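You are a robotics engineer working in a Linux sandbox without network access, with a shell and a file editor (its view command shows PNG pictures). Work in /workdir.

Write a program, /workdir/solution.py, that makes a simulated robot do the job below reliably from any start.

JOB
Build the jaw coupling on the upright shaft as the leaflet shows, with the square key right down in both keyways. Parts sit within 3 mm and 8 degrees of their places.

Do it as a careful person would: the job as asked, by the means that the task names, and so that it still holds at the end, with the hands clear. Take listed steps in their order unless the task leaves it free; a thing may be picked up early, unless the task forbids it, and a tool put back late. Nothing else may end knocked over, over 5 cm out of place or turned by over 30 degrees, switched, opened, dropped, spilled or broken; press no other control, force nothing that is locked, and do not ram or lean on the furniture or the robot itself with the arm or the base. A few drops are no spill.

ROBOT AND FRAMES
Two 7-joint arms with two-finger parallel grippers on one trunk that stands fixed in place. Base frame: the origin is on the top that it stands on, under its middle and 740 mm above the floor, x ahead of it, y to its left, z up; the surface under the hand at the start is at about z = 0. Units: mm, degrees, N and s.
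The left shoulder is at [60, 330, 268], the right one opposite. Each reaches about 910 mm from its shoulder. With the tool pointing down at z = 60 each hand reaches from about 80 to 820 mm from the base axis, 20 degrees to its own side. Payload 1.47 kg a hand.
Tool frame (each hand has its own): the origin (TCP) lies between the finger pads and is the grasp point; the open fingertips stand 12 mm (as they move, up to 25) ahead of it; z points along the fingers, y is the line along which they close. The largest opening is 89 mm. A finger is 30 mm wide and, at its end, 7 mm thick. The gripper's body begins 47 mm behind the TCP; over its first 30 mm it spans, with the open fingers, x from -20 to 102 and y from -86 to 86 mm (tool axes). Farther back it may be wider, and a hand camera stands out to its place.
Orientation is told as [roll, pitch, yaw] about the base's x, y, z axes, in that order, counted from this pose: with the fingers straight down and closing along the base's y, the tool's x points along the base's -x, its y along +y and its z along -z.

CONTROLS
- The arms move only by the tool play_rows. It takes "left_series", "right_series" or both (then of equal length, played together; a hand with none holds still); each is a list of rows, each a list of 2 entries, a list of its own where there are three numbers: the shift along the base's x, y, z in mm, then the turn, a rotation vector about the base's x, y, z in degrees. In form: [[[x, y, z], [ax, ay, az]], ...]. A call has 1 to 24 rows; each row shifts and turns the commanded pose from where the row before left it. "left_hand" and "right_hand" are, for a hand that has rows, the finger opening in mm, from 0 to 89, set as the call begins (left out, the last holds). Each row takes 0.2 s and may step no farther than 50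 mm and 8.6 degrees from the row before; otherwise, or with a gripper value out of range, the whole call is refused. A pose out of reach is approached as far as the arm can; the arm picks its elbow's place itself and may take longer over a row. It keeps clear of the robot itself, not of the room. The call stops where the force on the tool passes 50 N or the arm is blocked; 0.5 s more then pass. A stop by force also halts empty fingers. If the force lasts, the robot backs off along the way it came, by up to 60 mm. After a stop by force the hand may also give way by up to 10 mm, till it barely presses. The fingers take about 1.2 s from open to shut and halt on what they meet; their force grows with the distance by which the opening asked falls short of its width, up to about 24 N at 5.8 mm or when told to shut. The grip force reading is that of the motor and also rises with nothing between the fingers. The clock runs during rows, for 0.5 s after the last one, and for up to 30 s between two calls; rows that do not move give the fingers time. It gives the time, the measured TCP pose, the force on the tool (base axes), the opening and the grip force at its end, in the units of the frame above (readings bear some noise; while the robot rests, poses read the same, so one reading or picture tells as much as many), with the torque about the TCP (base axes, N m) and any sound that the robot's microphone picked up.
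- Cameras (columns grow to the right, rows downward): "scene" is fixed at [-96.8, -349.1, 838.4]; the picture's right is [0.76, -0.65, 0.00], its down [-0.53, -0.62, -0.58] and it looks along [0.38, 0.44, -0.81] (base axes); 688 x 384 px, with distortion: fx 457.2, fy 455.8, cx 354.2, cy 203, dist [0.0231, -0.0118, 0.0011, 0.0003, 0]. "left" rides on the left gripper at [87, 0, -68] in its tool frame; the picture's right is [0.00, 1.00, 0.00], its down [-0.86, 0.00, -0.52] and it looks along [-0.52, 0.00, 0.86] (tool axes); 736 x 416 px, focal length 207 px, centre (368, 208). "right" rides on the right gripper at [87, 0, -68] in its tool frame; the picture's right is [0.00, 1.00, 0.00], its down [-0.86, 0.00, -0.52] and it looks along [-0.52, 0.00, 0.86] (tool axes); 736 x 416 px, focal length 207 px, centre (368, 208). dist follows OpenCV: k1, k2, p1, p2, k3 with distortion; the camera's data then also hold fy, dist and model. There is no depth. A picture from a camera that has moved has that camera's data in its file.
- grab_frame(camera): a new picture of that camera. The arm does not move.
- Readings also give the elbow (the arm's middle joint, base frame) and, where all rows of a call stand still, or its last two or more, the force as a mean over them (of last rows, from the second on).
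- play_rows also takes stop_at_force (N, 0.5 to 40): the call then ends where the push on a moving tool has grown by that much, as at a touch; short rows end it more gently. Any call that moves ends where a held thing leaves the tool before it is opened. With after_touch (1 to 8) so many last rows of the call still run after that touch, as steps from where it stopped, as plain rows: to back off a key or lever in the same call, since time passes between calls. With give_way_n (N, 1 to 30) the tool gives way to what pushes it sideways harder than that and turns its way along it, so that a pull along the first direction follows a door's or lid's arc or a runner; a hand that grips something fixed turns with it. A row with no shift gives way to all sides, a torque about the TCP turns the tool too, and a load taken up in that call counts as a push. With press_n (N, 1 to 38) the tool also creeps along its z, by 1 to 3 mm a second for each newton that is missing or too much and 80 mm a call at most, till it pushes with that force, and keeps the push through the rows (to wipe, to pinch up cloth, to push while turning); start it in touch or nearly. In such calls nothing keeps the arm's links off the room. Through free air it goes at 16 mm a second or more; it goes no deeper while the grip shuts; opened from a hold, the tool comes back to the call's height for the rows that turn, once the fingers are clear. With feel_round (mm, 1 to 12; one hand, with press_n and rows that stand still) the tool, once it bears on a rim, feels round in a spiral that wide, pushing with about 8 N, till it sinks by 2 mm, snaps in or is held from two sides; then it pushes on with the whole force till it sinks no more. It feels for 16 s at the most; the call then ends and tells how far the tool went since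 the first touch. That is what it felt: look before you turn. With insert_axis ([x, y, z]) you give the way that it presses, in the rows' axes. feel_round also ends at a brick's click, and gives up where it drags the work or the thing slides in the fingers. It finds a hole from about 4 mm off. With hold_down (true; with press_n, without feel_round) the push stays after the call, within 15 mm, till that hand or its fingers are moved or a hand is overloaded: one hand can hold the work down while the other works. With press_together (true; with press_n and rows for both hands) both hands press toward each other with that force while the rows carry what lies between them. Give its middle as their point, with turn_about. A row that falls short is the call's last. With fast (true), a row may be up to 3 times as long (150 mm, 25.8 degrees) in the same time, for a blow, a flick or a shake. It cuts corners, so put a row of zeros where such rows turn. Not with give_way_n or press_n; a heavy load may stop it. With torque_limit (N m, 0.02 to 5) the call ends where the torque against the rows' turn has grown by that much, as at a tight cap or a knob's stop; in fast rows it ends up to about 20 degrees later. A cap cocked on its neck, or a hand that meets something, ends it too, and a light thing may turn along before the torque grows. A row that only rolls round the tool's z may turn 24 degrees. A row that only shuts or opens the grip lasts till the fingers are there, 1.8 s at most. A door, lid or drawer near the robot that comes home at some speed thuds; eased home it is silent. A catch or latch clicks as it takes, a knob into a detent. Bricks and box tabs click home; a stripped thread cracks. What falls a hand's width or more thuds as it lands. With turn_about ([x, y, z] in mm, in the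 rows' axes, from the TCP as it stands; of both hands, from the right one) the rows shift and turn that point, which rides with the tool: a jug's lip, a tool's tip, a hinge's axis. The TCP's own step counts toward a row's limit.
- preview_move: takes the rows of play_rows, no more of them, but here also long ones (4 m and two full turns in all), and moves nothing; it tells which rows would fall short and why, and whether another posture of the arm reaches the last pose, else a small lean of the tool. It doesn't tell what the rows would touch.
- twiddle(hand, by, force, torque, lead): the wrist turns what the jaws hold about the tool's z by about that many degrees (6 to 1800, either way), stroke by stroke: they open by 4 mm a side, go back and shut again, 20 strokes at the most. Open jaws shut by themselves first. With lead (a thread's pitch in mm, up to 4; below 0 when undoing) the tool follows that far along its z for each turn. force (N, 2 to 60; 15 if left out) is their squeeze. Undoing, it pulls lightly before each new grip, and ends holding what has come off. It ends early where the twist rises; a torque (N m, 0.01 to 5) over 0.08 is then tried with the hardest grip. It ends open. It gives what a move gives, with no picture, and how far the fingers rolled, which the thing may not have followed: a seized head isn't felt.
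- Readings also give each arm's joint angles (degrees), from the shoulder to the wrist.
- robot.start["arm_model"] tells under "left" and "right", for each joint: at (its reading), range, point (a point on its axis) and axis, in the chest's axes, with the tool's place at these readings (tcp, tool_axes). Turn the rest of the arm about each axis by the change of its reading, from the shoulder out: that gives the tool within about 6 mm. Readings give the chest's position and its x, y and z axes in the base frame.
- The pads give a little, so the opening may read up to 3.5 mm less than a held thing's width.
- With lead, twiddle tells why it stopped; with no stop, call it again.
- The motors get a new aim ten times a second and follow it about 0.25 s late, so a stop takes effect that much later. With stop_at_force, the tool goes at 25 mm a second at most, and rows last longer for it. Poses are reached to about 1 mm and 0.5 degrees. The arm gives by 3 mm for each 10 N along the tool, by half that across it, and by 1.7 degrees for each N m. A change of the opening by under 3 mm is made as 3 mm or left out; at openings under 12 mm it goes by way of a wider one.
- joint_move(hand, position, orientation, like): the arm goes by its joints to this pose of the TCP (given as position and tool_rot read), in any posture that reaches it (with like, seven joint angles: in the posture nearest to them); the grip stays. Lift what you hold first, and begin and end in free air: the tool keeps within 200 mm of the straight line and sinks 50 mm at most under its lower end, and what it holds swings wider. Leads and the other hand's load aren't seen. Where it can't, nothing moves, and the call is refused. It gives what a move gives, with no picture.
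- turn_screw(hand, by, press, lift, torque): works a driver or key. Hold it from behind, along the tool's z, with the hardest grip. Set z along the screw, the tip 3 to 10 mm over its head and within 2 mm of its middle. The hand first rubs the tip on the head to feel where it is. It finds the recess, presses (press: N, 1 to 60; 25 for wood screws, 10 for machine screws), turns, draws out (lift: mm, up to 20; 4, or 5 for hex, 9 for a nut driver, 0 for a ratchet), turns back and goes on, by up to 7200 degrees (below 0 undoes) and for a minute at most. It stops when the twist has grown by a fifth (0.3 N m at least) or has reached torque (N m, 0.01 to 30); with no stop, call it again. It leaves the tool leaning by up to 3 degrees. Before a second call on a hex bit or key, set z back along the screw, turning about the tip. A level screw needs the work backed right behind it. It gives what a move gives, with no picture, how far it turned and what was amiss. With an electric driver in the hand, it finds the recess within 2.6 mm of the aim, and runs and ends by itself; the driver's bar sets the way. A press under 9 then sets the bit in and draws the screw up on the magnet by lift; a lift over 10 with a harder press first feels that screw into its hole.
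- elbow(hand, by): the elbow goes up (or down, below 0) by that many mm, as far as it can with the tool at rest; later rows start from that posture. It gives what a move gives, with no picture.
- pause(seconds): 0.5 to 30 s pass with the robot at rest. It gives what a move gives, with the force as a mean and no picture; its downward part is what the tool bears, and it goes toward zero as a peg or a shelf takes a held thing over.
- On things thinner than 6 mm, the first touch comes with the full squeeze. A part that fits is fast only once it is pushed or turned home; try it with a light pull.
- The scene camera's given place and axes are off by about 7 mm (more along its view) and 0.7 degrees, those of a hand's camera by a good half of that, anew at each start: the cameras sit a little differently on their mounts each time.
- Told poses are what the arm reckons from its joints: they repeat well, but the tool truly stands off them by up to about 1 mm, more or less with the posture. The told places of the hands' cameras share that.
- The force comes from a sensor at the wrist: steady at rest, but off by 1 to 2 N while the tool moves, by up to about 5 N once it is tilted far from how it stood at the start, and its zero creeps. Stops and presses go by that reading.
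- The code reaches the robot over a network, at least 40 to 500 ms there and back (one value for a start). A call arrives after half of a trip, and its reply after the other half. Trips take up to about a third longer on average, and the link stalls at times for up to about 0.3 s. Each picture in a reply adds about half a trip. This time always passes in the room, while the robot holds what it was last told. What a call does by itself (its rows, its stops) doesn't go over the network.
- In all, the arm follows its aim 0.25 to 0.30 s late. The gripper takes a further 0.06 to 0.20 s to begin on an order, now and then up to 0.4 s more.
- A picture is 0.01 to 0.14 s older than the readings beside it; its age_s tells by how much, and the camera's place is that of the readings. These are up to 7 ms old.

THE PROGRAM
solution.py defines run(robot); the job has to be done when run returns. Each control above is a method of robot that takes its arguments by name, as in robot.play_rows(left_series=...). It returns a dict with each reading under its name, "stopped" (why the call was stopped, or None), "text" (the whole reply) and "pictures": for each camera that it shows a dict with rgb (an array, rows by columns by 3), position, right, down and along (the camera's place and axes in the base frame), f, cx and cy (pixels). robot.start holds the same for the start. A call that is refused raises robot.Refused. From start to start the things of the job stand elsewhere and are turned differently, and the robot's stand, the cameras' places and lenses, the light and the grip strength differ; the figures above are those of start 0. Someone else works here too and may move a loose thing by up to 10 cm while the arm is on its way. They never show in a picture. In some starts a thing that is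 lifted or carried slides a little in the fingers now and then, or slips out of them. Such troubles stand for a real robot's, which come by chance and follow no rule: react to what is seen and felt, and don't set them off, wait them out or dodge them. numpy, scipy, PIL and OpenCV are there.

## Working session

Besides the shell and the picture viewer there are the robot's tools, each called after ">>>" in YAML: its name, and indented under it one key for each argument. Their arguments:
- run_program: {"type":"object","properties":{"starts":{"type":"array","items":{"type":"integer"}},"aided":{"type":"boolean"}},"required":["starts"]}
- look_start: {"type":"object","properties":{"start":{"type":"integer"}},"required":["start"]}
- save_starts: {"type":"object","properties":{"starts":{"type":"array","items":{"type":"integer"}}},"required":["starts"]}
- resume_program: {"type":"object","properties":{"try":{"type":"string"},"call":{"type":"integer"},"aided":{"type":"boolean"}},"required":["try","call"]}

Start 0 reads:
time_s: 0.0
left_position: [341.6, 190.8, 347.8]
left_tool_rot: [0.2, 0.0, -0.2]
left_contact_force: [0.0, 0.0, 0.0]
left_moment: [0.0, 0.0, 0.0]
left_width: 88.9
left_gripper_force: 0.0
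left_joint angles: [52.1, -33.9, -18.1, 126.1, -10.2, 86.6, -142.7]
left_elbow: [-2.1, 435.9, 539.1]
right_position: [365.5, -141.6, 386.0]
right_tool_rot: [0.0, 0.1, -0.2]
right_contact_force: [0.0, 0.0, 0.0]
right_moment: [0.0, 0.0, 0.0]
right_width: 88.9
right_gripper_force: 0.0
right_joint angles: [62.8, -24.4, -23.3, 112.3, -9.4, 90.4, -138.5]
right_elbow: [43.0, -408.0, 555.0]
chest position: [0.0, -0.0, 268.2]
chest axes: [[1.0, 0.0, 0.0], [0.0, 1.0, 0.0], [0.0, 0.0, 1.0]]
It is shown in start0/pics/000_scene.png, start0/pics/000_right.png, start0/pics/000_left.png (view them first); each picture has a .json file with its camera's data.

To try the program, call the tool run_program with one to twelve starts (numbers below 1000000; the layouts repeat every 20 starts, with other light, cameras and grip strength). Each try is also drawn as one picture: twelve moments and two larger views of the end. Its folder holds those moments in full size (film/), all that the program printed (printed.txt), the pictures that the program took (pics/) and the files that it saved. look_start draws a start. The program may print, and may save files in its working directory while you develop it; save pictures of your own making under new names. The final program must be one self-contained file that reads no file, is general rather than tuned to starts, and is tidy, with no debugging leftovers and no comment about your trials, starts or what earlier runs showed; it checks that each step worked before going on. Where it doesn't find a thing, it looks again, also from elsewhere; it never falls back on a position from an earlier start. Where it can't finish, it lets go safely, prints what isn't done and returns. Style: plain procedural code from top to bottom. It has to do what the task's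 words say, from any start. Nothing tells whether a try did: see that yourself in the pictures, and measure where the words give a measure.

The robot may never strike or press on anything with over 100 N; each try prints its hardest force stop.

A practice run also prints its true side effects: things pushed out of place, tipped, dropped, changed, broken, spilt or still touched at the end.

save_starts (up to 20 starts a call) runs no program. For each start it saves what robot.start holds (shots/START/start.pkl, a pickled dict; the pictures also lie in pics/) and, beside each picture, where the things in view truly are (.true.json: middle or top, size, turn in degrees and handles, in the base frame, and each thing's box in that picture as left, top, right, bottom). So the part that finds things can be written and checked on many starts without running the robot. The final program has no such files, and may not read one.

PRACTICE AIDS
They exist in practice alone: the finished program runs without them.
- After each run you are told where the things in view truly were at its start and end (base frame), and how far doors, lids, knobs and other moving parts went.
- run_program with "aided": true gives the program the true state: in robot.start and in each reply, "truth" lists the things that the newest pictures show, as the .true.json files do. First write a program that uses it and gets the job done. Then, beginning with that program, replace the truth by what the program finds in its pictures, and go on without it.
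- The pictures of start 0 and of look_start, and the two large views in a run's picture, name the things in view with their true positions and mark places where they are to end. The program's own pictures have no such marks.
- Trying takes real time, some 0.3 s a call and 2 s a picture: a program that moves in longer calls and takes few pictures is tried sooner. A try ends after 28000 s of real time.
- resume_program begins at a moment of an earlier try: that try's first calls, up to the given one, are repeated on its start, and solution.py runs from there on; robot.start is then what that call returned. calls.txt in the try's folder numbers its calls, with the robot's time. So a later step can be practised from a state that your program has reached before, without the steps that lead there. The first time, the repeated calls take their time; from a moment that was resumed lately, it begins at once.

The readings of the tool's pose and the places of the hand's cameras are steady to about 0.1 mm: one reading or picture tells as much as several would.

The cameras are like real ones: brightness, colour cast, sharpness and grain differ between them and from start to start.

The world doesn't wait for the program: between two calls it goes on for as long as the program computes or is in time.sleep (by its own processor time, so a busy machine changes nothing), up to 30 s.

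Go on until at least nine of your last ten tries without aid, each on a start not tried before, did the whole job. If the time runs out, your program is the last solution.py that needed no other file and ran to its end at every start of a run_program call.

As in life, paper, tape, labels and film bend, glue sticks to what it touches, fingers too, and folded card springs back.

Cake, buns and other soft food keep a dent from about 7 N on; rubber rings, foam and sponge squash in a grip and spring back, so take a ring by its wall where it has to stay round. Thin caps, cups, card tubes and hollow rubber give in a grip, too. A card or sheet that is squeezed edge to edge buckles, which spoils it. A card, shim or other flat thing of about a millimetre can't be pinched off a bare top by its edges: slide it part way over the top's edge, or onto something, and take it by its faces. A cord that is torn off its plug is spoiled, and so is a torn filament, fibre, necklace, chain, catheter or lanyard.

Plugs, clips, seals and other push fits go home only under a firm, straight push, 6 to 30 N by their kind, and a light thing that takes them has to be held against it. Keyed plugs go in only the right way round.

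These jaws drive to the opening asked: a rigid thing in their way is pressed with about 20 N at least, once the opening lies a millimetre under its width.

```bash
cd /workdir && ls -laR . | head -50 && cat start0/pics/*.json
```

```text
.:
total 16
drwxr-xr-x  4 agent agent 4096 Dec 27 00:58 .
drwxr-xr-x 22 root  root  4096 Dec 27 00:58 ..
drwxr-xr-x  2 agent agent 4096 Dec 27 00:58 pics
drwxr-xr-x  3 agent agent 4096 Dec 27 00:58 start0

./pics:
total 8
drwxr-xr-x 2 agent agent 4096 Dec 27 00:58 .
drwxr-xr-x 4 agent agent 4096 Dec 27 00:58 ..

./start0:
total 12
drwxr-xr-x 3 agent agent 4096 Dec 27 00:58 .
drwxr-xr-x 4 agent agent 4096 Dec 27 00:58 ..
drwxr-xr-x 2 agent agent 4096 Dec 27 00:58 pics

./start0/pics:
total 1156
drwxr-xr-x 2 agent agent   4096 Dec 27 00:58 .
drwxr-xr-x 3 agent agent   4096 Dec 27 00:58 ..
-rw-r--r-- 1 agent agent    192 Jan  1  1970 000_left.json
-rw-r--r-- 1 agent agent 372752 Jan  1  1970 000_left.png
-rw-r--r-- 1 agent agent    194 Jan  1  1970 000_right.json
-rw-r--r-- 1 agent agent 423384 Jan  1  1970 000_right.png
-rw-r--r-- 1 agent agent    273 Jan  1  1970 000_scene.json
-rw-r--r-- 1 agent agent 359940 Jan  1  1970 000_scene.png
{"position": [254.8, 191.7, 414.8], "right": [0.0042, 1.0, 0.0045], "down": [0.8556, -0.0059, 0.5176], "along": [0.5177, 0.0018, -0.8556], "f": 206.9, "cx": 368.0, "cy": 208.0, "age_s": 0.044}{"position": [278.5, -141.3, 454.1], "right": [0.0044, 1.0, 0.0004], "down": [0.8566, -0.0041, 0.5159], "along": [0.5159, -0.0019, -0.8566], "f": 206.9, "cx": 368.0, "cy": 208.0, "age_s": 0.048}{"position": [-96.8, -349.1, 838.4], "right": [0.7607, -0.6491, 0.0], "down": [-0.5269, -0.6175, -0.584], "along": [0.3791, 0.4443, -0.8117], "f": 457.2, "cx": 354.2, "cy": 203.0, "fy": 455.8, "dist": [0.0231, -0.0118, 0.0011,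 0.0003, 0], "model": "radial", "age_s": 0.064}
```

View /workdir/start0/pics/000_scene.png

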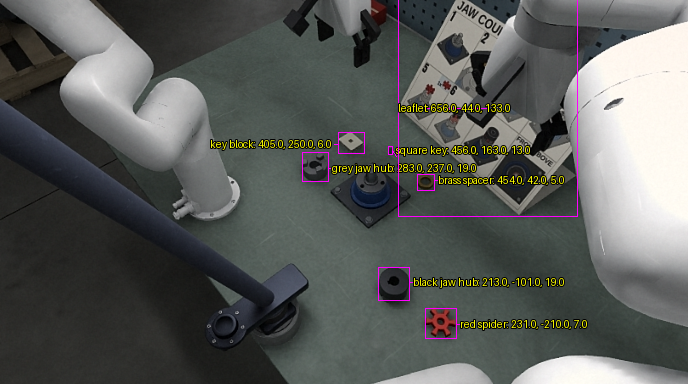

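View /workdir/start0/pics/000_right.png

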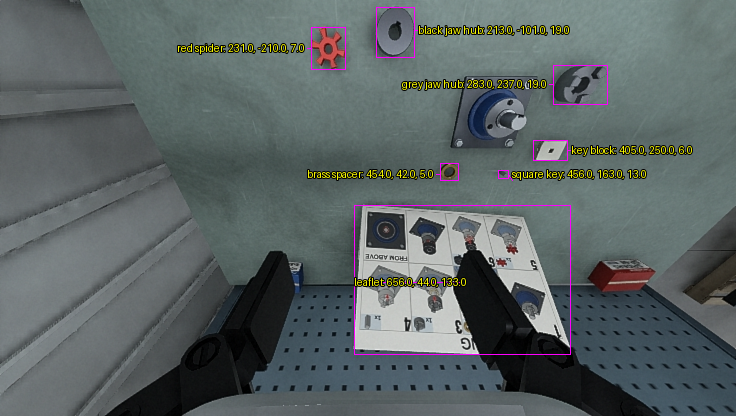

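View /workdir/start0/pics/000_left.png

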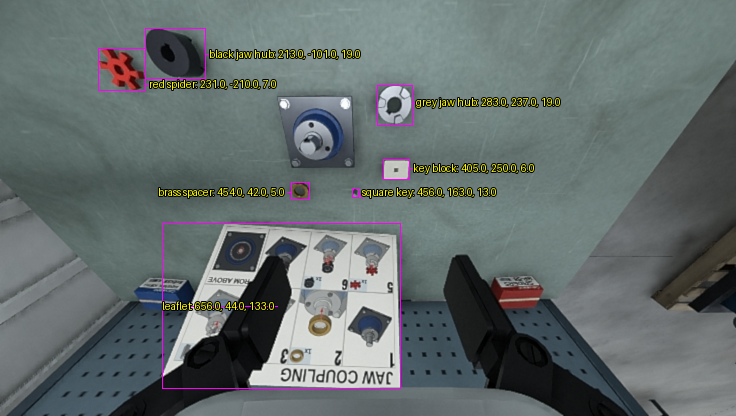

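>>> save_starts:
  starts: [0,1,2,3,4,5,6,7,8,9,10,11,12,13,14,15,16,17,18,19]

```text
shots/0: start.pkl, pics/000_scene.true.json, pics/000_right.true.json, pics/000_left.true.json
shots/1: start.pkl, pics/000_scene.true.json, pics/000_right.true.json, pics/000_left.true.json
shots/2: start.pkl, pics/000_scene.true.json, pics/000_right.true.json, pics/000_left.true.json
shots/3: start.pkl, pics/000_scene.true.json, pics/000_right.true.json, pics/000_left.true.json
shots/4: start.pkl, pics/000_scene.true.json, pics/000_right.true.json, pics/000_left.true.json
shots/5: start.pkl, pics/000_scene.true.json, pics/000_right.true.json, pics/000_left.true.json
shots/6: start.pkl, pics/000_scene.true.json, pics/000_right.true.json, pics/000_left.true.json
shots/7: start.pkl, pics/000_scene.true.json, pics/000_right.true.json, pics/000_left.true.json
shots/8: start.pkl, pics/000_scene.true.json, pics/000_right.true.json, pics/000_left.true.json
shots/9: start.pkl, pics/000_scene.true.json, pics/000_right.true.json, pics/000_left.true.json
shots/10: start.pkl, pics/000_scene.true.json, pics/000_right.true.json, pics/000_left.true.json
shots/11: start.pkl, pics/000_scene.true.json, pics/000_right.true.json, pics/000_left.true.json
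shots/12: start.pkl, pics/000_scene.true.json, pics/000_right.true.json, pics/000_left.true.json
shots/13: start.pkl, pics/000_scene.true.json, pics/000_right.true.json, pics/000_left.true.json
shots/14: start.pkl, pics/000_scene.true.json, pics/000_right.true.json, pics/000_left.true.json
shots/15: start.pkl, pics/000_scene.true.json, pics/000_right.true.json, pics/000_left.true.json
shots/16: start.pkl, pics/000_scene.true.json, pics/000_right.true.json, pics/000_left.true.json
shots/17: start.pkl, pics/000_scene.true.json, pics/000_right.true.json, pics/000_left.true.json
shots/18: start.pkl, pics/000_scene.true.json, pics/000_right.true.json, pics/000_left.true.json
shots/19: start.pkl, pics/000_scene.true.json, pics/000_right.true.json, pics/000_left.true.json
```

```bash
cd /workdir && ls -R shots | head -40; nproc; free -g; python3 -c "import cv2, scipy, numpy, sys; print(cv2.__version__, scipy.__version__, numpy.__version__, sys.version)"; pip list 2>/dev/null
```

```text
shots:
0
1
10
11
12
13
14
15
16
17
18
19
2
3
4
5
6
7
8
9

shots/0:
pics
start.pkl

shots/0/pics:
000_left.json
000_left.png
000_left.true.json
000_right.json
000_right.png
000_right.true.json
000_scene.json
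000_scene.png
000_scene.true.json

shots/1:
pics
start.pkl
2
               total        used        free      shared  buff/cache   available
Mem:               3           0           3           0           0           3
Swap:              0           0           0
4.12.0 1.16.1 2.3.5 3.13.15 (main, Aug  5 2026, 12:25:43) [GCC 15.3.0]
```

```bash
cd /workdir && cat shots/0/pics/000_left.true.json; echo; python3 -c "
import pickle
s=pickle.load(open('shots/0/start.pkl','rb'))
for k,v in s.items():
    if k=='pictures':
        for c,p in v.items(): print(c,{a:(b.shape if a=='rgb' else b) for a,b in p.items()})
    else: print(k,repr(v))
"
```

```text
{"time_s": 0.0, "things": [{"name": "brass spacer", "centre": [454.0, 42.0, 5.0], "size": [38.0, 38.0, 10.0], "yaw": 77.0, "tilt": 0, "foot_top_z": [0.0, 10.0], "box": [291, 182, 309, 199]}, {"name": "grey jaw hub", "centre": [283.0, 237.0, 19.0], "size": [58.0, 58.0, 38.0], "yaw": 49.0, "tilt": 0, "foot_top_z": [0.0, 38.0], "box": [377, 85, 412, 125]}, {"name": "square key", "centre": [456.0, 163.0, 13.0], "size": [8.0, 8.0, 25.0], "yaw": 145.0, "tilt": 0, "foot_top_z": [0.0, 25.0], "box": [352, 188, 358, 197]}, {"name": "red spider", "centre": [231.0, -210.0, 7.0], "size": [56.0, 54.0, 13.0], "yaw": -164.0, "tilt": 0, "foot_top_z": [0.0, 13.0], "box": [98, 48, 145, 90]}, {"name": "black jaw hub", "centre": [213.0, -101.0, 19.0], "size": [58.0, 58.0, 38.0], "yaw": -114.0, "tilt": 0, "foot_top_z": [0.0, 38.0], "box": [145, 28, 205, 78]}, {"name": "key block", "centre": [405.0, 250.0, 6.0], "size": [50.0, 40.0, 11.0], "yaw": -90.0, "tilt": 0, "foot_top_z": [0.0, 11.0], "box": [383, 159, 409, 179]}, {"name": "leaflet", "centre": [656.0, 44.0, 133.0], "size": [420.0, 193.0, 265.0], "yaw": -95.0, "tilt": 0, "foot_top_z": [0.0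, 265.0], "box": [162, 223, 400, 388]}]}
stopped None
text 'time_s: 0.0\nleft_position: [341.6, 190.8, 347.8]\nleft_tool_rot: [0.2, 0.0, -0.2]\nleft_contact_force: [0.0, 0.0, 0.0]\nleft_moment: [0.0, 0.0, 0.0]\nleft_width: 88.9\nleft_gripper_force: 0.0\nleft_joint angles: [52.1, -33.9, -18.1, 126.1, -10.2, 86.6, -142.7]\nleft_elbow: [-2.1, 435.9, 539.1]\nright_position: [365.5, -141.6, 386.0]\nright_tool_rot: [0.0, 0.1, -0.2]\nright_contact_force: [0.0, 0.0, 0.0]\nright_moment: [0.0, 0.0, 0.0]\nright_width: 88.9\nright_gripper_force: 0.0\nright_joint angles: [62.8, -24.4, -23.3, 112.3, -9.4, 90.4, -138.5]\nright_elbow: [43.0, -408.0, 555.0]\nchest position: [0.0, -0.0, 268.2]\nchest axes: [[1.0, 0.0, 0.0], [0.0, 1.0, 0.0], [0.0, 0.0, 1.0]]'
time_s 0.0
left_position [341.6, 190.8, 347.8]
left_tool_rot [0.2, 0.0, -0.2]
left_contact_force [0.0, 0.0, 0.0]
left_moment [0.0, 0.0, 0.0]
left_width 88.9
left_gripper_force 0.0
left_joint angles [52.1, -33.9, -18.1, 126.1, -10.2, 86.6, -142.7]
left_elbow [-2.1, 435.9, 539.1]
right_position [365.5, -141.6, 386.0]
right_tool_rot [0.0, 0.1, -0.2]
right_contact_force [0.0, 0.0, 0.0]
right_moment [0.0, 0.0, 0.0]
right_width 88.9
right_gripper_force 0.0
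right_joint angles [62.8, -24.4, -23.3, 112.3, -9.4, 90.4, -138.5]
right_elbow [43.0, -408.0, 555.0]
chest position [0.0, -0.0, 268.2]
chest axes [[1.0, 0.0, 0.0], [0.0, 1.0, 0.0], [0.0, 0.0, 1.0]]
scene {'position': array([ -96.8, -349.1,  838.4]), 'right': array([ 0.7607, -0.6491,  0.    ]), 'down': array([-0.5269, -0.6175, -0.584 ]), 'along': array([ 0.3791,  0.4443, -0.8117]), 'f': 457.2, 'cx': 354.2, 'cy': 203.0, 'fy': 455.8, 'dist': array([ 0.0231, -0.0118,  0.0011,  0.0003,  0.    ]), 'model': 'radial', 'age_s': 0.064, 'rgb': (384, 688, 3)}
right {'position': array([ 278.5, -141.3,  454.1]), 'right': array([4.4e-03, 1.0e+00, 4.0e-04]), 'down': array([ 0.8566, -0.0041,  0.5159]), 'along': array([ 0.5159, -0.0019, -0.8566]), 'f': 206.9, 'cx': 368.0, 'cy': 208.0, 'age_s': 0.048, 'rgb': (416, 736, 3)}
left {'position': array([254.8, 191.7, 414.8]), 'right': array([0.0042, 1.    , 0.0045]), 'down': array([ 0.8556, -0.0059,  0.5176]), 'along': array([ 0.5177,  0.0018, -0.8556]), 'f': 206.9, 'cx': 368.0, 'cy': 208.0, 'age_s': 0.044, 'rgb': (416, 736, 3)}
arm_model {'left': {'at': [52.06, -33.87, -18.15, 126.1, -10.19, 86.56, -142.71], 'range': [[-175.0, 175.0], [-116.0, 118.0], [-175.0, 175.0], [-3.0, 181.0], [-175.0, 175.0], [-95.0, 178.0], [-175.0, 175.0]], 'point': [[60.0, 330.0, 0.0], [60.0, 330.0, 0.0], [-40.4, 458.8, 243.3], [-2.0, 436.2, 271.1], [281.2, 236.1, 326.3], [281.2, 236.1, 326.3], [341.6, 190.2, 229.2]], 'axis': [[0.0, 0.0, -1.0], [0.7887, 0.6148, 0.0], [0.3427, -0.4396, -0.8303], [0.5905, 0.7882, -0.1736], [-0.7923, 0.6071, 0.0613], [0.6084, 0.7937, 0.003], [-0.0008, -0.0032, 1.0]], 'slides': [False, False, False, False, False, False, False], 'tcp': [341.7, 190.7, 79.4], 'tool_axes': [[-1.0, 0.0031, -0.0008], [0.0031, 1.0, 0.0032], [0.0008, 0.0032, -1.0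]]}, 'right': {'at': [62.8, -24.36, -23.31, 112.28, -9.39, 90.37, -138.51], 'range': [[-175.0, 175.0], [-116.0, 118.0], [-175.0, 175.0], [-3.0, 181.0], [-175.0, 175.0], [-95.0, 178.0], [-175.0, 175.0]], 'point': [[60.0, -330.0, 0.0], [60.0, -330.0, 0.0], [4.7, -437.5, 266.9], [43.3, -407.9, 286.8], [308.6, -191.6, 365.1], [308.6, -191.6, 365.1], [365.6, -141.5, 268.0]], 'axis': [[0.0, 0.0, 1.0], [-0.8894, 0.4571, 0.0], [-0.1886, -0.3669, 0.9109], [-0.6521, 0.7404, 0.1632], [0.751, 0.6603, 0.0052], [-0.6603, 0.751, 0.0], [-0.001, -0.0008, -1.0]], 'slides': [False, False, False, False, False, False, False], 'tcp': [365.4, -141.6, 118.2], 'tool_axes': [[-1.0, 0.003, 0.001], [0.003, 1.0, -0.0008], [-0.001, -0.0008, -1.0]]}}
```

```bash
cd /workdir && python3 -c "
import json
for i in range(20):
    d={}
    for c in ['scene','left','right']:
        t=json.load(open(f'shots/{i}/pics/000_{c}.true.json'))
        t=t if isinstance(t,list) else t.get('things',t)
        for o in t: d[o['name']]=o
    print(i)
    for k in sorted(d):
        print('   ',{a:b for a,b in d[k].items() if a not in('box',)})
" | head -120
```

```text
0
    {'name': 'black jaw hub', 'centre': [213.0, -101.0, 19.0], 'size': [58.0, 58.0, 38.0], 'yaw': -114.0, 'tilt': 0, 'foot_top_z': [0.0, 38.0]}
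    {'name': 'brass spacer', 'centre': [454.0, 42.0, 5.0], 'size': [38.0, 38.0, 10.0], 'yaw': 77.0, 'tilt': 0, 'foot_top_z': [0.0, 10.0]}
    {'name': 'grey jaw hub', 'centre': [283.0, 237.0, 19.0], 'size': [58.0, 58.0, 38.0], 'yaw': 49.0, 'tilt': 0, 'foot_top_z': [0.0, 38.0]}
    {'name': 'key block', 'centre': [405.0, 250.0, 6.0], 'size': [50.0, 40.0, 11.0], 'yaw': -90.0, 'tilt': 0, 'foot_top_z': [0.0, 11.0]}
    {'name': 'leaflet', 'centre': [656.0, 44.0, 133.0], 'size': [420.0, 193.0, 265.0], 'yaw': -95.0, 'tilt': 0, 'foot_top_z': [0.0, 265.0]}
    {'name': 'red spider', 'centre': [231.0, -210.0, 7.0], 'size': [56.0, 54.0, 13.0], 'yaw': -164.0, 'tilt': 0, 'foot_top_z': [0.0, 13.0]}
    {'name': 'square key', 'centre': [456.0, 163.0, 13.0], 'size': [8.0, 8.0, 25.0], 'yaw': 145.0, 'tilt': 0, 'foot_top_z': [0.0, 25.0]}
1
    {'name': 'black jaw hub', 'centre': [384.0, -581.0, 19.0], 'size': [58.0, 58.0, 38.0], 'yaw': 82.0, 'tilt': 0, 'foot_top_z': [0.0, 38.0]}
    {'name': 'brass spacer', 'centre': [180.0, -374.0, 5.0], 'size': [38.0, 38.0, 10.0], 'yaw': -7.0, 'tilt': 0, 'foot_top_z': [0.0, 10.0]}
    {'name': 'grey jaw hub', 'centre': [135.0, -192.0, 19.0], 'size': [58.0, 58.0, 38.0], 'yaw': -79.0, 'tilt': 0, 'foot_top_z': [0.0, 38.0]}
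    {'name': 'key block', 'centre': [355.0, -100.0, 6.0], 'size': [50.0, 40.0, 11.0], 'yaw': -90.0, 'tilt': 0, 'foot_top_z': [0.0, 11.0]}
    {'name': 'leaflet', 'centre': [624.0, -336.0, 133.0], 'size': [420.0, 193.0, 265.0], 'yaw': -91.0, 'tilt': 0, 'foot_top_z': [0.0, 265.0]}
    {'name': 'red spider', 'centre': [301.0, -395.0, 7.0], 'size': [56.0, 54.0, 13.0], 'yaw': 140.0, 'tilt': 0, 'foot_top_z': [0.0, 13.0]}
    {'name': 'square key', 'centre': [235.0, -135.0, 13.0], 'size': [8.0, 8.0, 25.0], 'yaw': 77.0, 'tilt': 0, 'foot_top_z': [0.0, 25.0]}
2
    {'name': 'black jaw hub', 'centre': [343.0, -270.0, 19.0], 'size': [58.0, 58.0, 38.0], 'yaw': 74.0, 'tilt': 0, 'foot_top_z': [0.0, 38.0]}
    {'name': 'brass spacer', 'centre': [328.0, 75.0, 5.0], 'size': [38.0, 38.0, 10.0], 'yaw': 146.0, 'tilt': 0, 'foot_top_z': [0.0, 10.0]}
    {'name': 'grey jaw hub', 'centre': [345.0, 226.0, 19.0], 'size': [58.0, 58.0, 38.0], 'yaw': 67.0, 'tilt': 0, 'foot_top_z': [0.0, 38.0]}
    {'name': 'key block', 'centre': [405.0, 50.0, 6.0], 'size': [50.0, 40.0, 11.0], 'yaw': -90.0, 'tilt': 0, 'foot_top_z': [0.0, 11.0]}
    {'name': 'leaflet', 'centre': [621.0, -128.0, 133.0], 'size': [420.0, 193.0, 265.0], 'yaw': -87.0, 'tilt': 0, 'foot_top_z': [0.0, 265.0]}
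    {'name': 'red spider', 'centre': [438.0, -186.0, 7.0], 'size': [56.0, 54.0, 13.0], 'yaw': -123.0, 'tilt': 0, 'foot_top_z': [0.0, 13.0]}
    {'name': 'square key', 'centre': [252.0, -13.0, 13.0], 'size': [8.0, 8.0, 25.0], 'yaw': -145.0, 'tilt': 0, 'foot_top_z': [0.0, 25.0]}
3
    {'name': 'black jaw hub', 'centre': [211.0, -257.0, 19.0], 'size': [58.0, 58.0, 38.0], 'yaw': 105.0, 'tilt': 0, 'foot_top_z': [0.0, 38.0]}
    {'name': 'brass spacer', 'centre': [98.0, -42.0, 5.0], 'size': [38.0, 38.0, 10.0], 'yaw': 164.0, 'tilt': 0, 'foot_top_z': [0.0, 10.0]}
    {'name': 'grey jaw hub', 'centre': [183.0, 270.0, 19.0], 'size': [58.0, 58.0, 38.0], 'yaw': 69.0, 'tilt': 0, 'foot_top_z': [0.0, 38.0]}
    {'name': 'key block', 'centre': [355.0, 100.0, 6.0], 'size': [50.0, 40.0, 11.0], 'yaw': -90.0, 'tilt': 0, 'foot_top_z': [0.0, 11.0]}
    {'name': 'leaflet', 'centre': [581.0, -21.0, 133.0], 'size': [420.0, 193.0, 265.0], 'yaw': -97.0, 'tilt': 0, 'foot_top_z': [0.0, 265.0]}
    {'name': 'red spider', 'centre': [397.0, -21.0, 7.0], 'size': [56.0, 54.0, 13.0], 'yaw': 56.0, 'tilt': 0, 'foot_top_z': [0.0, 13.0]}
    {'name': 'square key', 'centre': [393.0, 183.0, 13.0], 'size': [8.0, 8.0, 25.0], 'yaw': -24.0, 'tilt': 0, 'foot_top_z': [0.0, 25.0]}
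4
    {'name': 'black jaw hub', 'centre': [470.0, -233.0, 19.0], 'size': [58.0, 58.0, 38.0], 'yaw': -60.0, 'tilt': 0, 'foot_top_z': [0.0, 38.0]}
    {'name': 'brass spacer', 'centre': [285.0, 122.0, 5.0], 'size': [38.0, 38.0, 10.0], 'yaw': -95.0, 'tilt': 0, 'foot_top_z': [0.0, 10.0]}
    {'name': 'grey jaw hub', 'centre': [211.0, 143.0, 19.0], 'size': [58.0, 58.0, 38.0], 'yaw': -5.0, 'tilt': 0, 'foot_top_z': [0.0, 38.0]}
    {'name': 'key block', 'centre': [405.0, 150.0, 6.0], 'size': [50.0, 40.0, 11.0], 'yaw': -90.0, 'tilt': 0, 'foot_top_z': [0.0, 11.0]}
    {'name': 'leaflet', 'centre': [637.0, 57.0, 133.0], 'size': [420.0, 193.0, 265.0], 'yaw': -96.0, 'tilt': 0, 'foot_top_z': [0.0, 265.0]}
    {'name': 'red spider', 'centre': [179.0, -152.0, 7.0], 'size': [56.0, 54.0, 13.0], 'yaw': 102.0, 'tilt': 0, 'foot_top_z': [0.0, 13.0]}
    {'name': 'square key', 'centre': [492.0, 219.0, 13.0], 'size': [8.0, 8.0, 25.0], 'yaw': 176.0, 'tilt': 0, 'foot_top_z': [0.0, 25.0]}
5
    {'name': 'black jaw hub', 'centre': [409.0, -474.0, 19.0], 'size': [58.0, 58.0, 38.0], 'yaw': -55.0, 'tilt': 0, 'foot_top_z': [0.0, 38.0]}
    {'name': 'brass spacer', 'centre': [247.0, 16.0, 5.0], 'size': [38.0, 38.0, 10.0], 'yaw': 4.0, 'tilt': 0, 'foot_top_z': [0.0, 10.0]}
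    {'name': 'grey jaw hub', 'centre': [434.0, -205.0, 19.0], 'size': [58.0, 58.0, 38.0], 'yaw': 46.0, 'tilt': 0, 'foot_top_z': [0.0, 38.0]}
    {'name': 'key block', 'centre': [355.0, -100.0, 6.0], 'size': [50.0, 40.0, 11.0], 'yaw': -90.0, 'tilt': 0, 'foot_top_z': [0.0, 11.0]}
    {'name': 'leaflet', 'centre': [635.0, -190.0, 133.0], 'size': [420.0, 193.0, 265.0], 'yaw': -83.0, 'tilt': 0, 'foot_top_z': [0.0, 265.0]}
    {'name': 'red spider', 'centre': [266.0, -403.0, 7.0], 'size': [56.0, 54.0, 13.0], 'yaw': 171.0, 'tilt': 0, 'foot_top_z': [0.0, 13.0]}
    {'name': 'square key', 'centre': [476.0, -46.0, 13.0], 'size': [8.0, 8.0, 25.0], 'yaw': 33.0, 'tilt': 0, 'foot_top_z': [0.0, 25.0]}
6
    {'name': 'black jaw hub', 'centre': [338.0, -239.0, 19.0], 'size': [58.0, 58.0, 38.0], 'yaw': -139.0, 'tilt': 0, 'foot_top_z': [0.0, 38.0]}
    {'name': 'brass spacer', 'centre': [477.0, -93.0, 5.0], 'size': [38.0, 38.0, 10.0], 'yaw': 46.0, 'tilt': 0, 'foot_top_z': [0.0, 10.0]}
    {'name': 'grey jaw hub', 'centre': [467.0, 206.0, 19.0], 'size': [58.0, 58.0, 38.0], 'yaw': 109.0, 'tilt': 0, 'foot_top_z': [0.0, 38.0]}
    {'name': 'key block', 'centre': [405.0, 50.0, 6.0], 'size': [50.0, 40.0, 11.0], 'yaw': -90.0, 'tilt': 0, 'foot_top_z': [0.0, 11.0]}
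    {'name': 'leaflet', 'centre': [643.0, -43.0, 133.0], 'size': [420.0, 193.0, 265.0], 'yaw': -89.0, 'tilt': 0, 'foot_top_z': [0.0, 265.0]}
    {'name': 'red spider', 'centre': [141.0, 13.0, 7.0], 'size': [56.0, 54.0, 13.0], 'yaw': 163.0, 'tilt': 0, 'foot_top_z': [0.0, 13.0]}
    {'name': 'square key', 'centre': [292.0, 9.0, 13.0], 'size': [8.0, 8.0, 25.0], 'yaw': -157.0, 'tilt': 0, 'foot_top_z': [0.0, 25.0]}
7
    {'name': 'black jaw hub', 'centre': [79.0, -201.0, 19.0], 'size': [58.0, 58.0, 38.0], 'yaw': 136.0, 'tilt': 0, 'foot_top_z': [0.0, 38.0]}
    {'name': 'brass spacer', 'centre': [127.0, -26.0, 5.0], 'size': [38.0, 38.0, 10.0], 'yaw': -2.0, 'tilt': 0, 'foot_top_z': [0.0, 10.0]}
    {'name': 'grey jaw hub', 'centre': [314.0, 104.0, 19.0], 'size': [58.0, 58.0, 38.0], 'yaw': -23.0, 'tilt': 0, 'foot_top_z': [0.0, 38.0]}
    {'name': 'key block', 'centre': [305.0, -50.0, 6.0], 'size': [50.0, 40.0, 11.0], 'yaw': -90.0, 'tilt': 0, 'foot_top_z': [0.0, 11.0]}
    {'name': 'leaflet', 'centre': [489.0, -187.0, 133.0], 'size': [420.0, 193.0, 265.0], 'yaw': -78.0, 'tilt': 0, 'foot_top_z': [0.0, 265.0]}
    {'name': 'red spider', 'centre': [256.0, -490.0, 7.0], 'size': [56.0, 54.0, 13.0], 'yaw': -55.0, 'tilt': 0, 'foot_top_z': [0.0, 13.0]}
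    {'name': 'square key', 'centre': [153.0, -85.0, 13.0], 'size': [8.0, 8.0, 25.0], 'yaw': 67.0, 'tilt': 0, 'foot_top_z': [0.0, 25.0]}
8
    {'name': 'black jaw hub', 'centre': [250.0, -114.0, 19.0], 'size': [58.0, 58.0, 38.0], 'yaw': 97.0, 'tilt': 0, 'foot_top_z': [0.0, 38.0]}
    {'name': 'brass spacer', 'centre': [469.0, -68.0, 5.0], 'size': [38.0, 38.0, 10.0], 'yaw': 78.0, 'tilt': 0, 'foot_top_z': [0.0, 10.0]}
    {'name': 'grey jaw hub', 'centre': [315.0, 126.0, 19.0], 'size': [58.0, 58.0, 38.0], 'yaw': 30.0, 'tilt': 0, 'foot_top_z': [0.0, 38.0]}
    {'name': 'key block', 'centre': [405.0, 150.0, 6.0], 'size': [50.0, 40.0, 11.0], 'yaw': -90.0, 'tilt': 0, 'foot_top_z': [0.0, 11.0]}
    {'name': 'leaflet', 'centre': [656.0, -68.0, 133.0], 'size': [420.0, 193.0, 265.0], 'yaw': -84.0, 'tilt': 0, 'foot_top_z': [0.0, 265.0]}
    {'name': 'red spider', 'centre': [368.0, -161.0, 7.0], 'size': [56.0, 54.0, 13.0], 'yaw': -136.0, 'tilt': 0, 'foot_top_z': [0.0, 13.0]}
    {'name': 'square key', 'centre': [500.0, 160.0, 13.0], 'size': [8.0, 8.0, 25.0], 'yaw': -95.0, 'tilt': 0, 'foot_top_z': [0.0, 25.0]}
9
    {'name': 'black jaw hub', 'centre': [182.0, -175.0, 19.0], 'size': [58.0, 58.0, 38.0], 'yaw': -160.0, 'tilt': 0, 'foot_top_z': [0.0, 38.0]}
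    {'name': 'brass spacer', 'centre': [466.0, 70.0, 5.0], 'size': [38.0, 38.0, 10.0], 'yaw': -16.0, 'tilt': 0, 'foot_top_z': [0.0, 10.0]}
    {'name': 'grey jaw hub', 'centre': [215.0, 75.0, 19.0], 'size': [58.0, 58.0, 38.0], 'yaw': -93.0, 'tilt': 0, 'foot_top_z': [0.0, 38.0]}
    {'name': 'key block', 'centre': [405.0, 150.0, 6.0], 'size': [50.0, 40.0, 11.0], 'yaw': -90.0, 'tilt': 0, 'foot_top_z': [0.0, 11.0]}
    {'name': 'leaflet', 'centre': [687.0, 90.0, 133.0], 'size': [420.0, 193.0, 265.0], 'yaw': -99.0, 'tilt': 0, 'foot_top_z': [0.0, 265.0]}
    {'name': 'red spider', 'centre': [465.0, -160.0, 7.0], 'size': [56.0, 54.0, 13.0], 'yaw': 1.0, 'tilt': 0, 'foot_top_z': [0.0, 13.0]}
    {'name': 'square key', 'centre': [483.0, 125.0, 13.0], 'size': [8.0, 8.0, 25.0], 'yaw': 67.0, 'tilt': 0, 'foot_top_z': [0.0, 25.0]}
10
    {'name': 'black jaw hub', 'centre': [355.0, -121.0, 19.0], 'size': [58.0, 58.0, 38.0], 'yaw': -180.0, 'tilt': 0, 'foot_top_z': [0.0, 38.0]}
    {'name': 'brass spacer', 'centre': [143.0, 56.0, 5.0], 'size': [38.0, 38.0, 10.0], 'yaw': -152.0, 'tilt': 0, 'foot_top_z': [0.0, 10.0]}
    {'name': 'grey jaw hub', 'centre': [416.0, -2.0, 19.0], 'size': [58.0, 58.0, 38.0], 'yaw': -150.0, 'tilt': 0, 'foot_top_z': [0.0, 38.0]}
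    {'name': 'key block', 'centre': [355.0, 200.0, 6.0], 'size': [50.0, 40.0, 11.0], 'yaw': -90.0, 'tilt': 0, 'foot_top_z': [0.0, 11.0]}
    {'name': 'leaflet', 'centre': [643.0, 137.0, 133.0], 'size': [420.0, 193.0, 265.0], 'yaw': -95.0, 'tilt': 0, 'foot_top_z': [0.0, 265.0]}
    {'name': 'red spider', 'centre': [440.0, -254.0, 7.0], 'size': [56.0, 54.0, 13.0], 'yaw': 71.0, 'tilt': 0, 'foot_top_z': [0.0, 13.0]}
    {'name': 'square key', 'centre': [407.0, 265.0, 13.0], 'size': [8.0, 8.0, 25.0], 'yaw': -96.0, 'tilt': 0, 'foot_top_z': [0.0, 25.0]}
11
    {'name': 'black jaw hub', 'centre': [449.0, 12.0, 19.0], 'size': [58.0, 58.0, 38.0], 'yaw': 53.0, 'tilt': 0, 'foot_top_z': [0.0, 38.0]}
    {'name': 'brass spacer', 'centre': [227.0, 5.0, 5.0], 'size': [38.0, 38.0, 10.0], 'yaw': 34.0, 'tilt': 0, 'foot_top_z': [0.0, 10.0]}
    {'name': 'grey jaw hub', 'centre': [228.0, 248.0, 19.0], 'size': [58.0, 58.0, 38.0], 'yaw': 2.0, 'tilt': 0, 'foot_top_z': [0.0, 38.0]}
    {'name': 'key block', 'centre': [405.0, 250.0, 6.0], 'size': [50.0, 40.0, 11.0], 'yaw': -90.0, 'tilt': 0, 'foot_top_z': [0.0, 11.0]}
    {'name': 'leaflet', 'centre': [707.0, 87.0, 133.0], 'size': [420.0, 193.0, 265.0], 'yaw': -87.0, 'tilt': 0, 'foot_top_z': [0.0, 265.0]}
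    {'name': 'red spider', 'centre': [303.0, -224.0, 7.0], 'size': [56.0, 54.0, 13.0], 'yaw': 122.0, 'tilt': 0, 'foot_top_z': [0.0, 13.0]}
    {'name': 'square key', 'centre': [435.0, 130.0, 13.0], 'size': [8.0, 8.0, 25.0], 'yaw': 152.0, 'tilt': 0, 'foot_top_z': [0.0, 25.0]}
12
    {'name': 'black jaw hub', 'centre': [210.0, -116.0, 19.0], 'size': [58.0, 58.0, 38.0], 'yaw': 22.0, 'tilt': 0, 'foot_top_z': [0.0, 38.0]}
    {'name': 'brass spacer', 'centre': [472.0, -139.0, 5.0], 'size': [38.0, 38.0, 10.0], 'yaw': -86.0, 'tilt': 0, 'foot_top_z': [0.0, 10.0]}
    {'name': 'grey jaw hub', 'centre': [371.0, 181.0, 19.0], 'size': [58.0, 58.0, 38.0], 'yaw': -49.0, 'tilt': 0, 'foot_top_z': [0.0, 38.0]}
    {'name': 'key block', 'centre': [405.0, 50.0, 6.0], 'size': [50.0, 40.0, 11.0], 'yaw': -90.0, 'tilt': 0, 'foot_top_z': [0.0, 11.0]}
    {'name': 'leaflet', 'centre': [651.0, -201.0, 133.0], 'size': [420.0, 193.0, 265.0], 'yaw': -103.0, 'tilt': 0, 'foot_top_z': [0.0, 265.0]}
    {'name': 'red spider', 'centre': [407.0, -261.0, 7.0], 'size': [56.0, 54.0, 13.0], 'yaw': -134.0, 'tilt': 0, 'foot_top_z': [0.0, 13.0]}
    {'name': 'square key', 'centre': [257.0, 51.0, 13.0], 'size': [8.0, 8.0, 25.0], 'yaw': 149.0, 'tilt': 0, 'foot_top_z': [0.0, 25.0]}
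13
    {'name': 'black jaw hub', 'centre': [420.0, -172.0, 19.0], 'size': [58.0, 58.0, 38.0], 'yaw': 57.0, 'tilt': 0, 'foot_top_z': [0.0, 38.0]}
    {'name': 'brass spacer', 'centre': [472.0, -58.0, 5.0], 'size': [38.0, 38.0, 10.0], 'yaw': -57.0, 'tilt': 0, 'foot_top_z': [0.0, 10.0]}
    {'name': 'grey jaw hub', 'centre': [346.0, 226.0, 19.0], 'size': [58.0, 58.0, 38.0], 'yaw': -103.0, 'tilt': 0, 'foot_top_z': [0.0, 38.0]}
    {'name': 'key block', 'centre': [405.0, 150.0, 6.0], 'size': [50.0, 40.0, 11.0], 'yaw': -90.0, 'tilt': 0, 'foot_top_z': [0.0, 11.0]}
    {'name': 'leaflet', 'centre': [680.0, -78.0, 133.0], 'size': [420.0, 193.0, 265.0], 'yaw': -97.0, 'tilt': 0, 'foot_top_z': [0.0, 265.0]}
    {'name': 'red spider', 'centre': [364.0, -274.0, 7.0], 'size': [56.0, 54.0, 13.0], 'yaw': -71.0, 'tilt': 0, 'foot_top_z': [0.0, 13.0]}
    {'name': 'square key', 'centre': [351.0, 162.0, 13.0], 'size': [8.0, 8.0, 25.0], 'yaw': 98.0, 'tilt': 0, 'foot_top_z': [0.0, 25.0]}
14
    {'name': 'black jaw hub', 'centre': [281.0, -243.0, 19.0], 'size': [58.0, 58.0, 38.0], 'yaw': 1.0, 'tilt': 0, 'foot_top_z': [0.0, 38.0]}
    {'name': 'brass spacer', 'centre': [478.0, -67.0, 5.0], 'size': [38.0, 38.0, 10.0], 'yaw': 4.0, 'tilt': 0, 'foot_top_z': [0.0, 10.0]}
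    {'name': 'grey jaw hub', 'centre': [410.0, 170.0, 19.0], 'size': [58.0, 58.0, 38.0], 'yaw': -22.0, 'tilt': 0, 'foot_top_z': [0.0, 38.0]}
    {'name': 'key block', 'centre': [405.0, 50.0, 6.0], 'size': [50.0, 40.0, 11.0], 'yaw': -90.0, 'tilt': 0, 'foot_top_z': [0.0, 11.0]}
    {'name': 'leaflet', 'centre': [693.0, -198.0, 133.0], 'size': [420.0, 193.0, 265.0], 'yaw': -84.0, 'tilt': 0, 'foot_top_z': [0.0, 265.0]}
    {'name': 'red spider', 'centre': [208.0, -147.0, 7.0], 'size': [56.0, 54.0, 13.0], 'yaw': 83.0, 'tilt': 0, 'foot_top_z': [0.0, 13.0]}
    {'name': 'square key', 'centre': [441.0, -4.0, 13.0], 'size': [8.0, 8.0, 25.0], 'yaw': 115.0, 'tilt': 0, 'foot_top_z': [0.0, 25.0]}Exception ignored on flushing sys.stdout:
BrokenPipeError: [Errno 32] Broken pipe
```

```bash
cd /workdir && mkdir -p w && python3 -c "
import pickle, numpy as np, cv2
for c in ['scene','left','right']:
  for part in range(2):
    ims=[]
    for i in range(part*10,part*10+10):
        s=pickle.load(open(f'shots/{i}/start.pkl','rb'))
        im=s['pictures'][c]['rgb'][...,::-1].copy()
        cv2.putText(im,str(i),(5,25),0,0.9,(0,255,255),2)
        ims.append(im)
    ims+= [ims[0]*0]*2
    g=np.vstack([np.hstack(ims[r*3:r*3+3]) for r in range(4)])
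    cv2.imwrite(f'w/{c}{part}.png',g)
for i in range(20):
    s=pickle.load(open(f'shots/{i}/start.pkl','rb'))
    print(i,s['left_position'],s['left_tool_rot'],s['right_position'],s['right_tool_rot'],s['chest position'],s['pictures']['left']['f'],s['pictures']['right']['f'],s['pictures']['scene']['position'], s['pictures']['left'].get('dist'))
"
```

```text
0 [341.6, 190.8, 347.8] [0.2, 0.0, -0.2] [365.5, -141.6, 386.0] [0.0, 0.1, -0.2] [0.0, -0.0, 268.2] 206.9 206.9 [ -96.8 -349.1  838.4] None
1 [462.1, -28.7, 289.9] [0.1, 0.0, 0.0] [68.6, -730.9, 339.2] [-0.2, 0.0, -0.1] [0.1, 0.1, 268.0] 206.9 206.9 [-42.6 237.4 786.1] None
2 [495.8, 92.0, 343.5] [0.0, -0.1, 0.1] [321.6, -223.9, 373.1] [0.1, 0.0, -0.1] [0.2, -0.0, 268.1] 206.9 206.9 [ 135.1 -732.   639.1] None
3 [351.2, 172.2, 362.2] [0.0, 0.0, 0.2] [374.7, -116.5, 377.8] [-0.1, -0.1, 0.3] [0.1, 0.1, 268.0] 206.9 206.9 [-124.5 -380.5  868.5] None
4 [367.3, 134.6, 350.7] [-0.1, 0.1, -0.1] [371.7, -123.1, 308.9] [0.0, 0.0, 0.0] [0.1, -0.1, 268.0] 206.9 206.9 [154.5 801.  465.1] None
5 [386.4, -61.3, 291.7] [0.0, 0.0, -0.1] [356.8, -393.0, 380.1] [0.0, 0.0, 0.0] [0.0, 0.1, 268.0] 206.9 206.9 [-138.9  120.6  791.4] None
6 [377.6, 103.8, 296.7] [0.0, 0.0, 0.0] [337.8, -198.2, 359.8] [0.0, 0.0, 0.0] [-0.2, 0.0, 268.0] 206.9 206.9 [-67.9 149.  980.8] None
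7 [319.6, -29.8, 388.0] [0.0, 0.0, 0.1] [380.2, -528.4, 388.6] [0.0, 0.0, 0.0] [0.1, -0.2, 268.0] 206.9 206.9 [-353.3  322.9  698.4] None
8 [358.3, 156.3, 356.1] [0.1, 0.1, -0.1] [428.1, -247.0, 333.2] [0.0, -0.1, 0.0] [-0.0, -0.0, 267.9] 206.9 206.9 [-55.6 364.1 771.9] None
9 [421.0, 191.8, 314.2] [0.0, 0.0, -0.1] [345.6, -184.2, 360.5] [0.0, 0.0, -0.1] [-0.1, 0.0, 268.0] 206.9 206.9 [147.8 942.3 985.9] None
10 [419.6, 194.7, 290.5] [0.0, 0.0, 0.1] [360.3, -151.5, 367.3] [0.1, 0.0, 0.1] [-0.0, 0.0, 267.7] 206.9 206.9 [191.8 785.8 665. ] None
11 [437.0, 319.2, 284.0] [0.0, 0.0, 0.0] [376.9, -107.7, 374.0] [0.0, 0.0, 0.0] [-0.1, 0.2, 267.9] 206.9 206.9 [ 142.7  141.4 1020.6] None
12 [376.0, 109.6, 388.1] [0.0, 0.0, 0.0] [343.4, -187.5, 355.1] [0.0, 0.1, 0.1] [-0.0, 0.0, 268.0] 206.9 206.9 [309.7 624.2 701. ] None
13 [425.2, 182.5, 310.1] [0.0, 0.1, 0.1] [402.8, -227.6, 299.8] [0.0, -0.1, 0.0] [-0.1, 0.2, 268.0] 206.9 206.9 [140.3 746.2 385.7] None
14 [385.2, 70.3, 316.6] [0.0, 0.0, 0.0] [409.3, -215.4, 291.6] [0.0, 0.0, 0.0] [-0.0, 0.1, 267.9] 206.9 206.9 [ 113.6 -820.3  674.8] None
15 [463.0, -4.9, 307.5] [0.0, 0.0, 0.0] [404.0, -499.9, 335.5] [0.0, 0.0, 0.0] [-0.0, 0.2, 268.0] 206.9 206.9 [-104.8  286.7  740.1] None
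16 [357.4, 158.6, 374.1] [0.0, 0.0, -0.1] [362.5, -148.5, 371.4] [0.0, 0.0, -0.1] [0.1, 0.1, 267.9] 206.9 206.9 [-261.4  384.6  751.7] None
17 [376.3, 107.2, 293.3] [0.0, 0.0, 0.0] [365.8, -140.5, 382.4] [0.0, 0.0, -0.1] [-0.1, 0.1, 268.1] 206.9 206.9 [ 82.6 943.  979.2] None
18 [379.0, 101.3, 358.8] [0.1, -0.2, -0.4] [334.0, -205.1, 381.1] [0.1, 0.0, -0.1] [-0.2, -0.1, 267.9] 206.9 206.9 [ 174.8 -774.1  670.7] None
19 [363.7, 144.2, 313.5] [-0.1, 0.1, 0.1] [417.3, -200.3, 314.8] [0.0, 0.0, -0.1] [0.0, 0.1, 267.8] 206.9 206.9 [ 16.7 750.9 401.9] None
```

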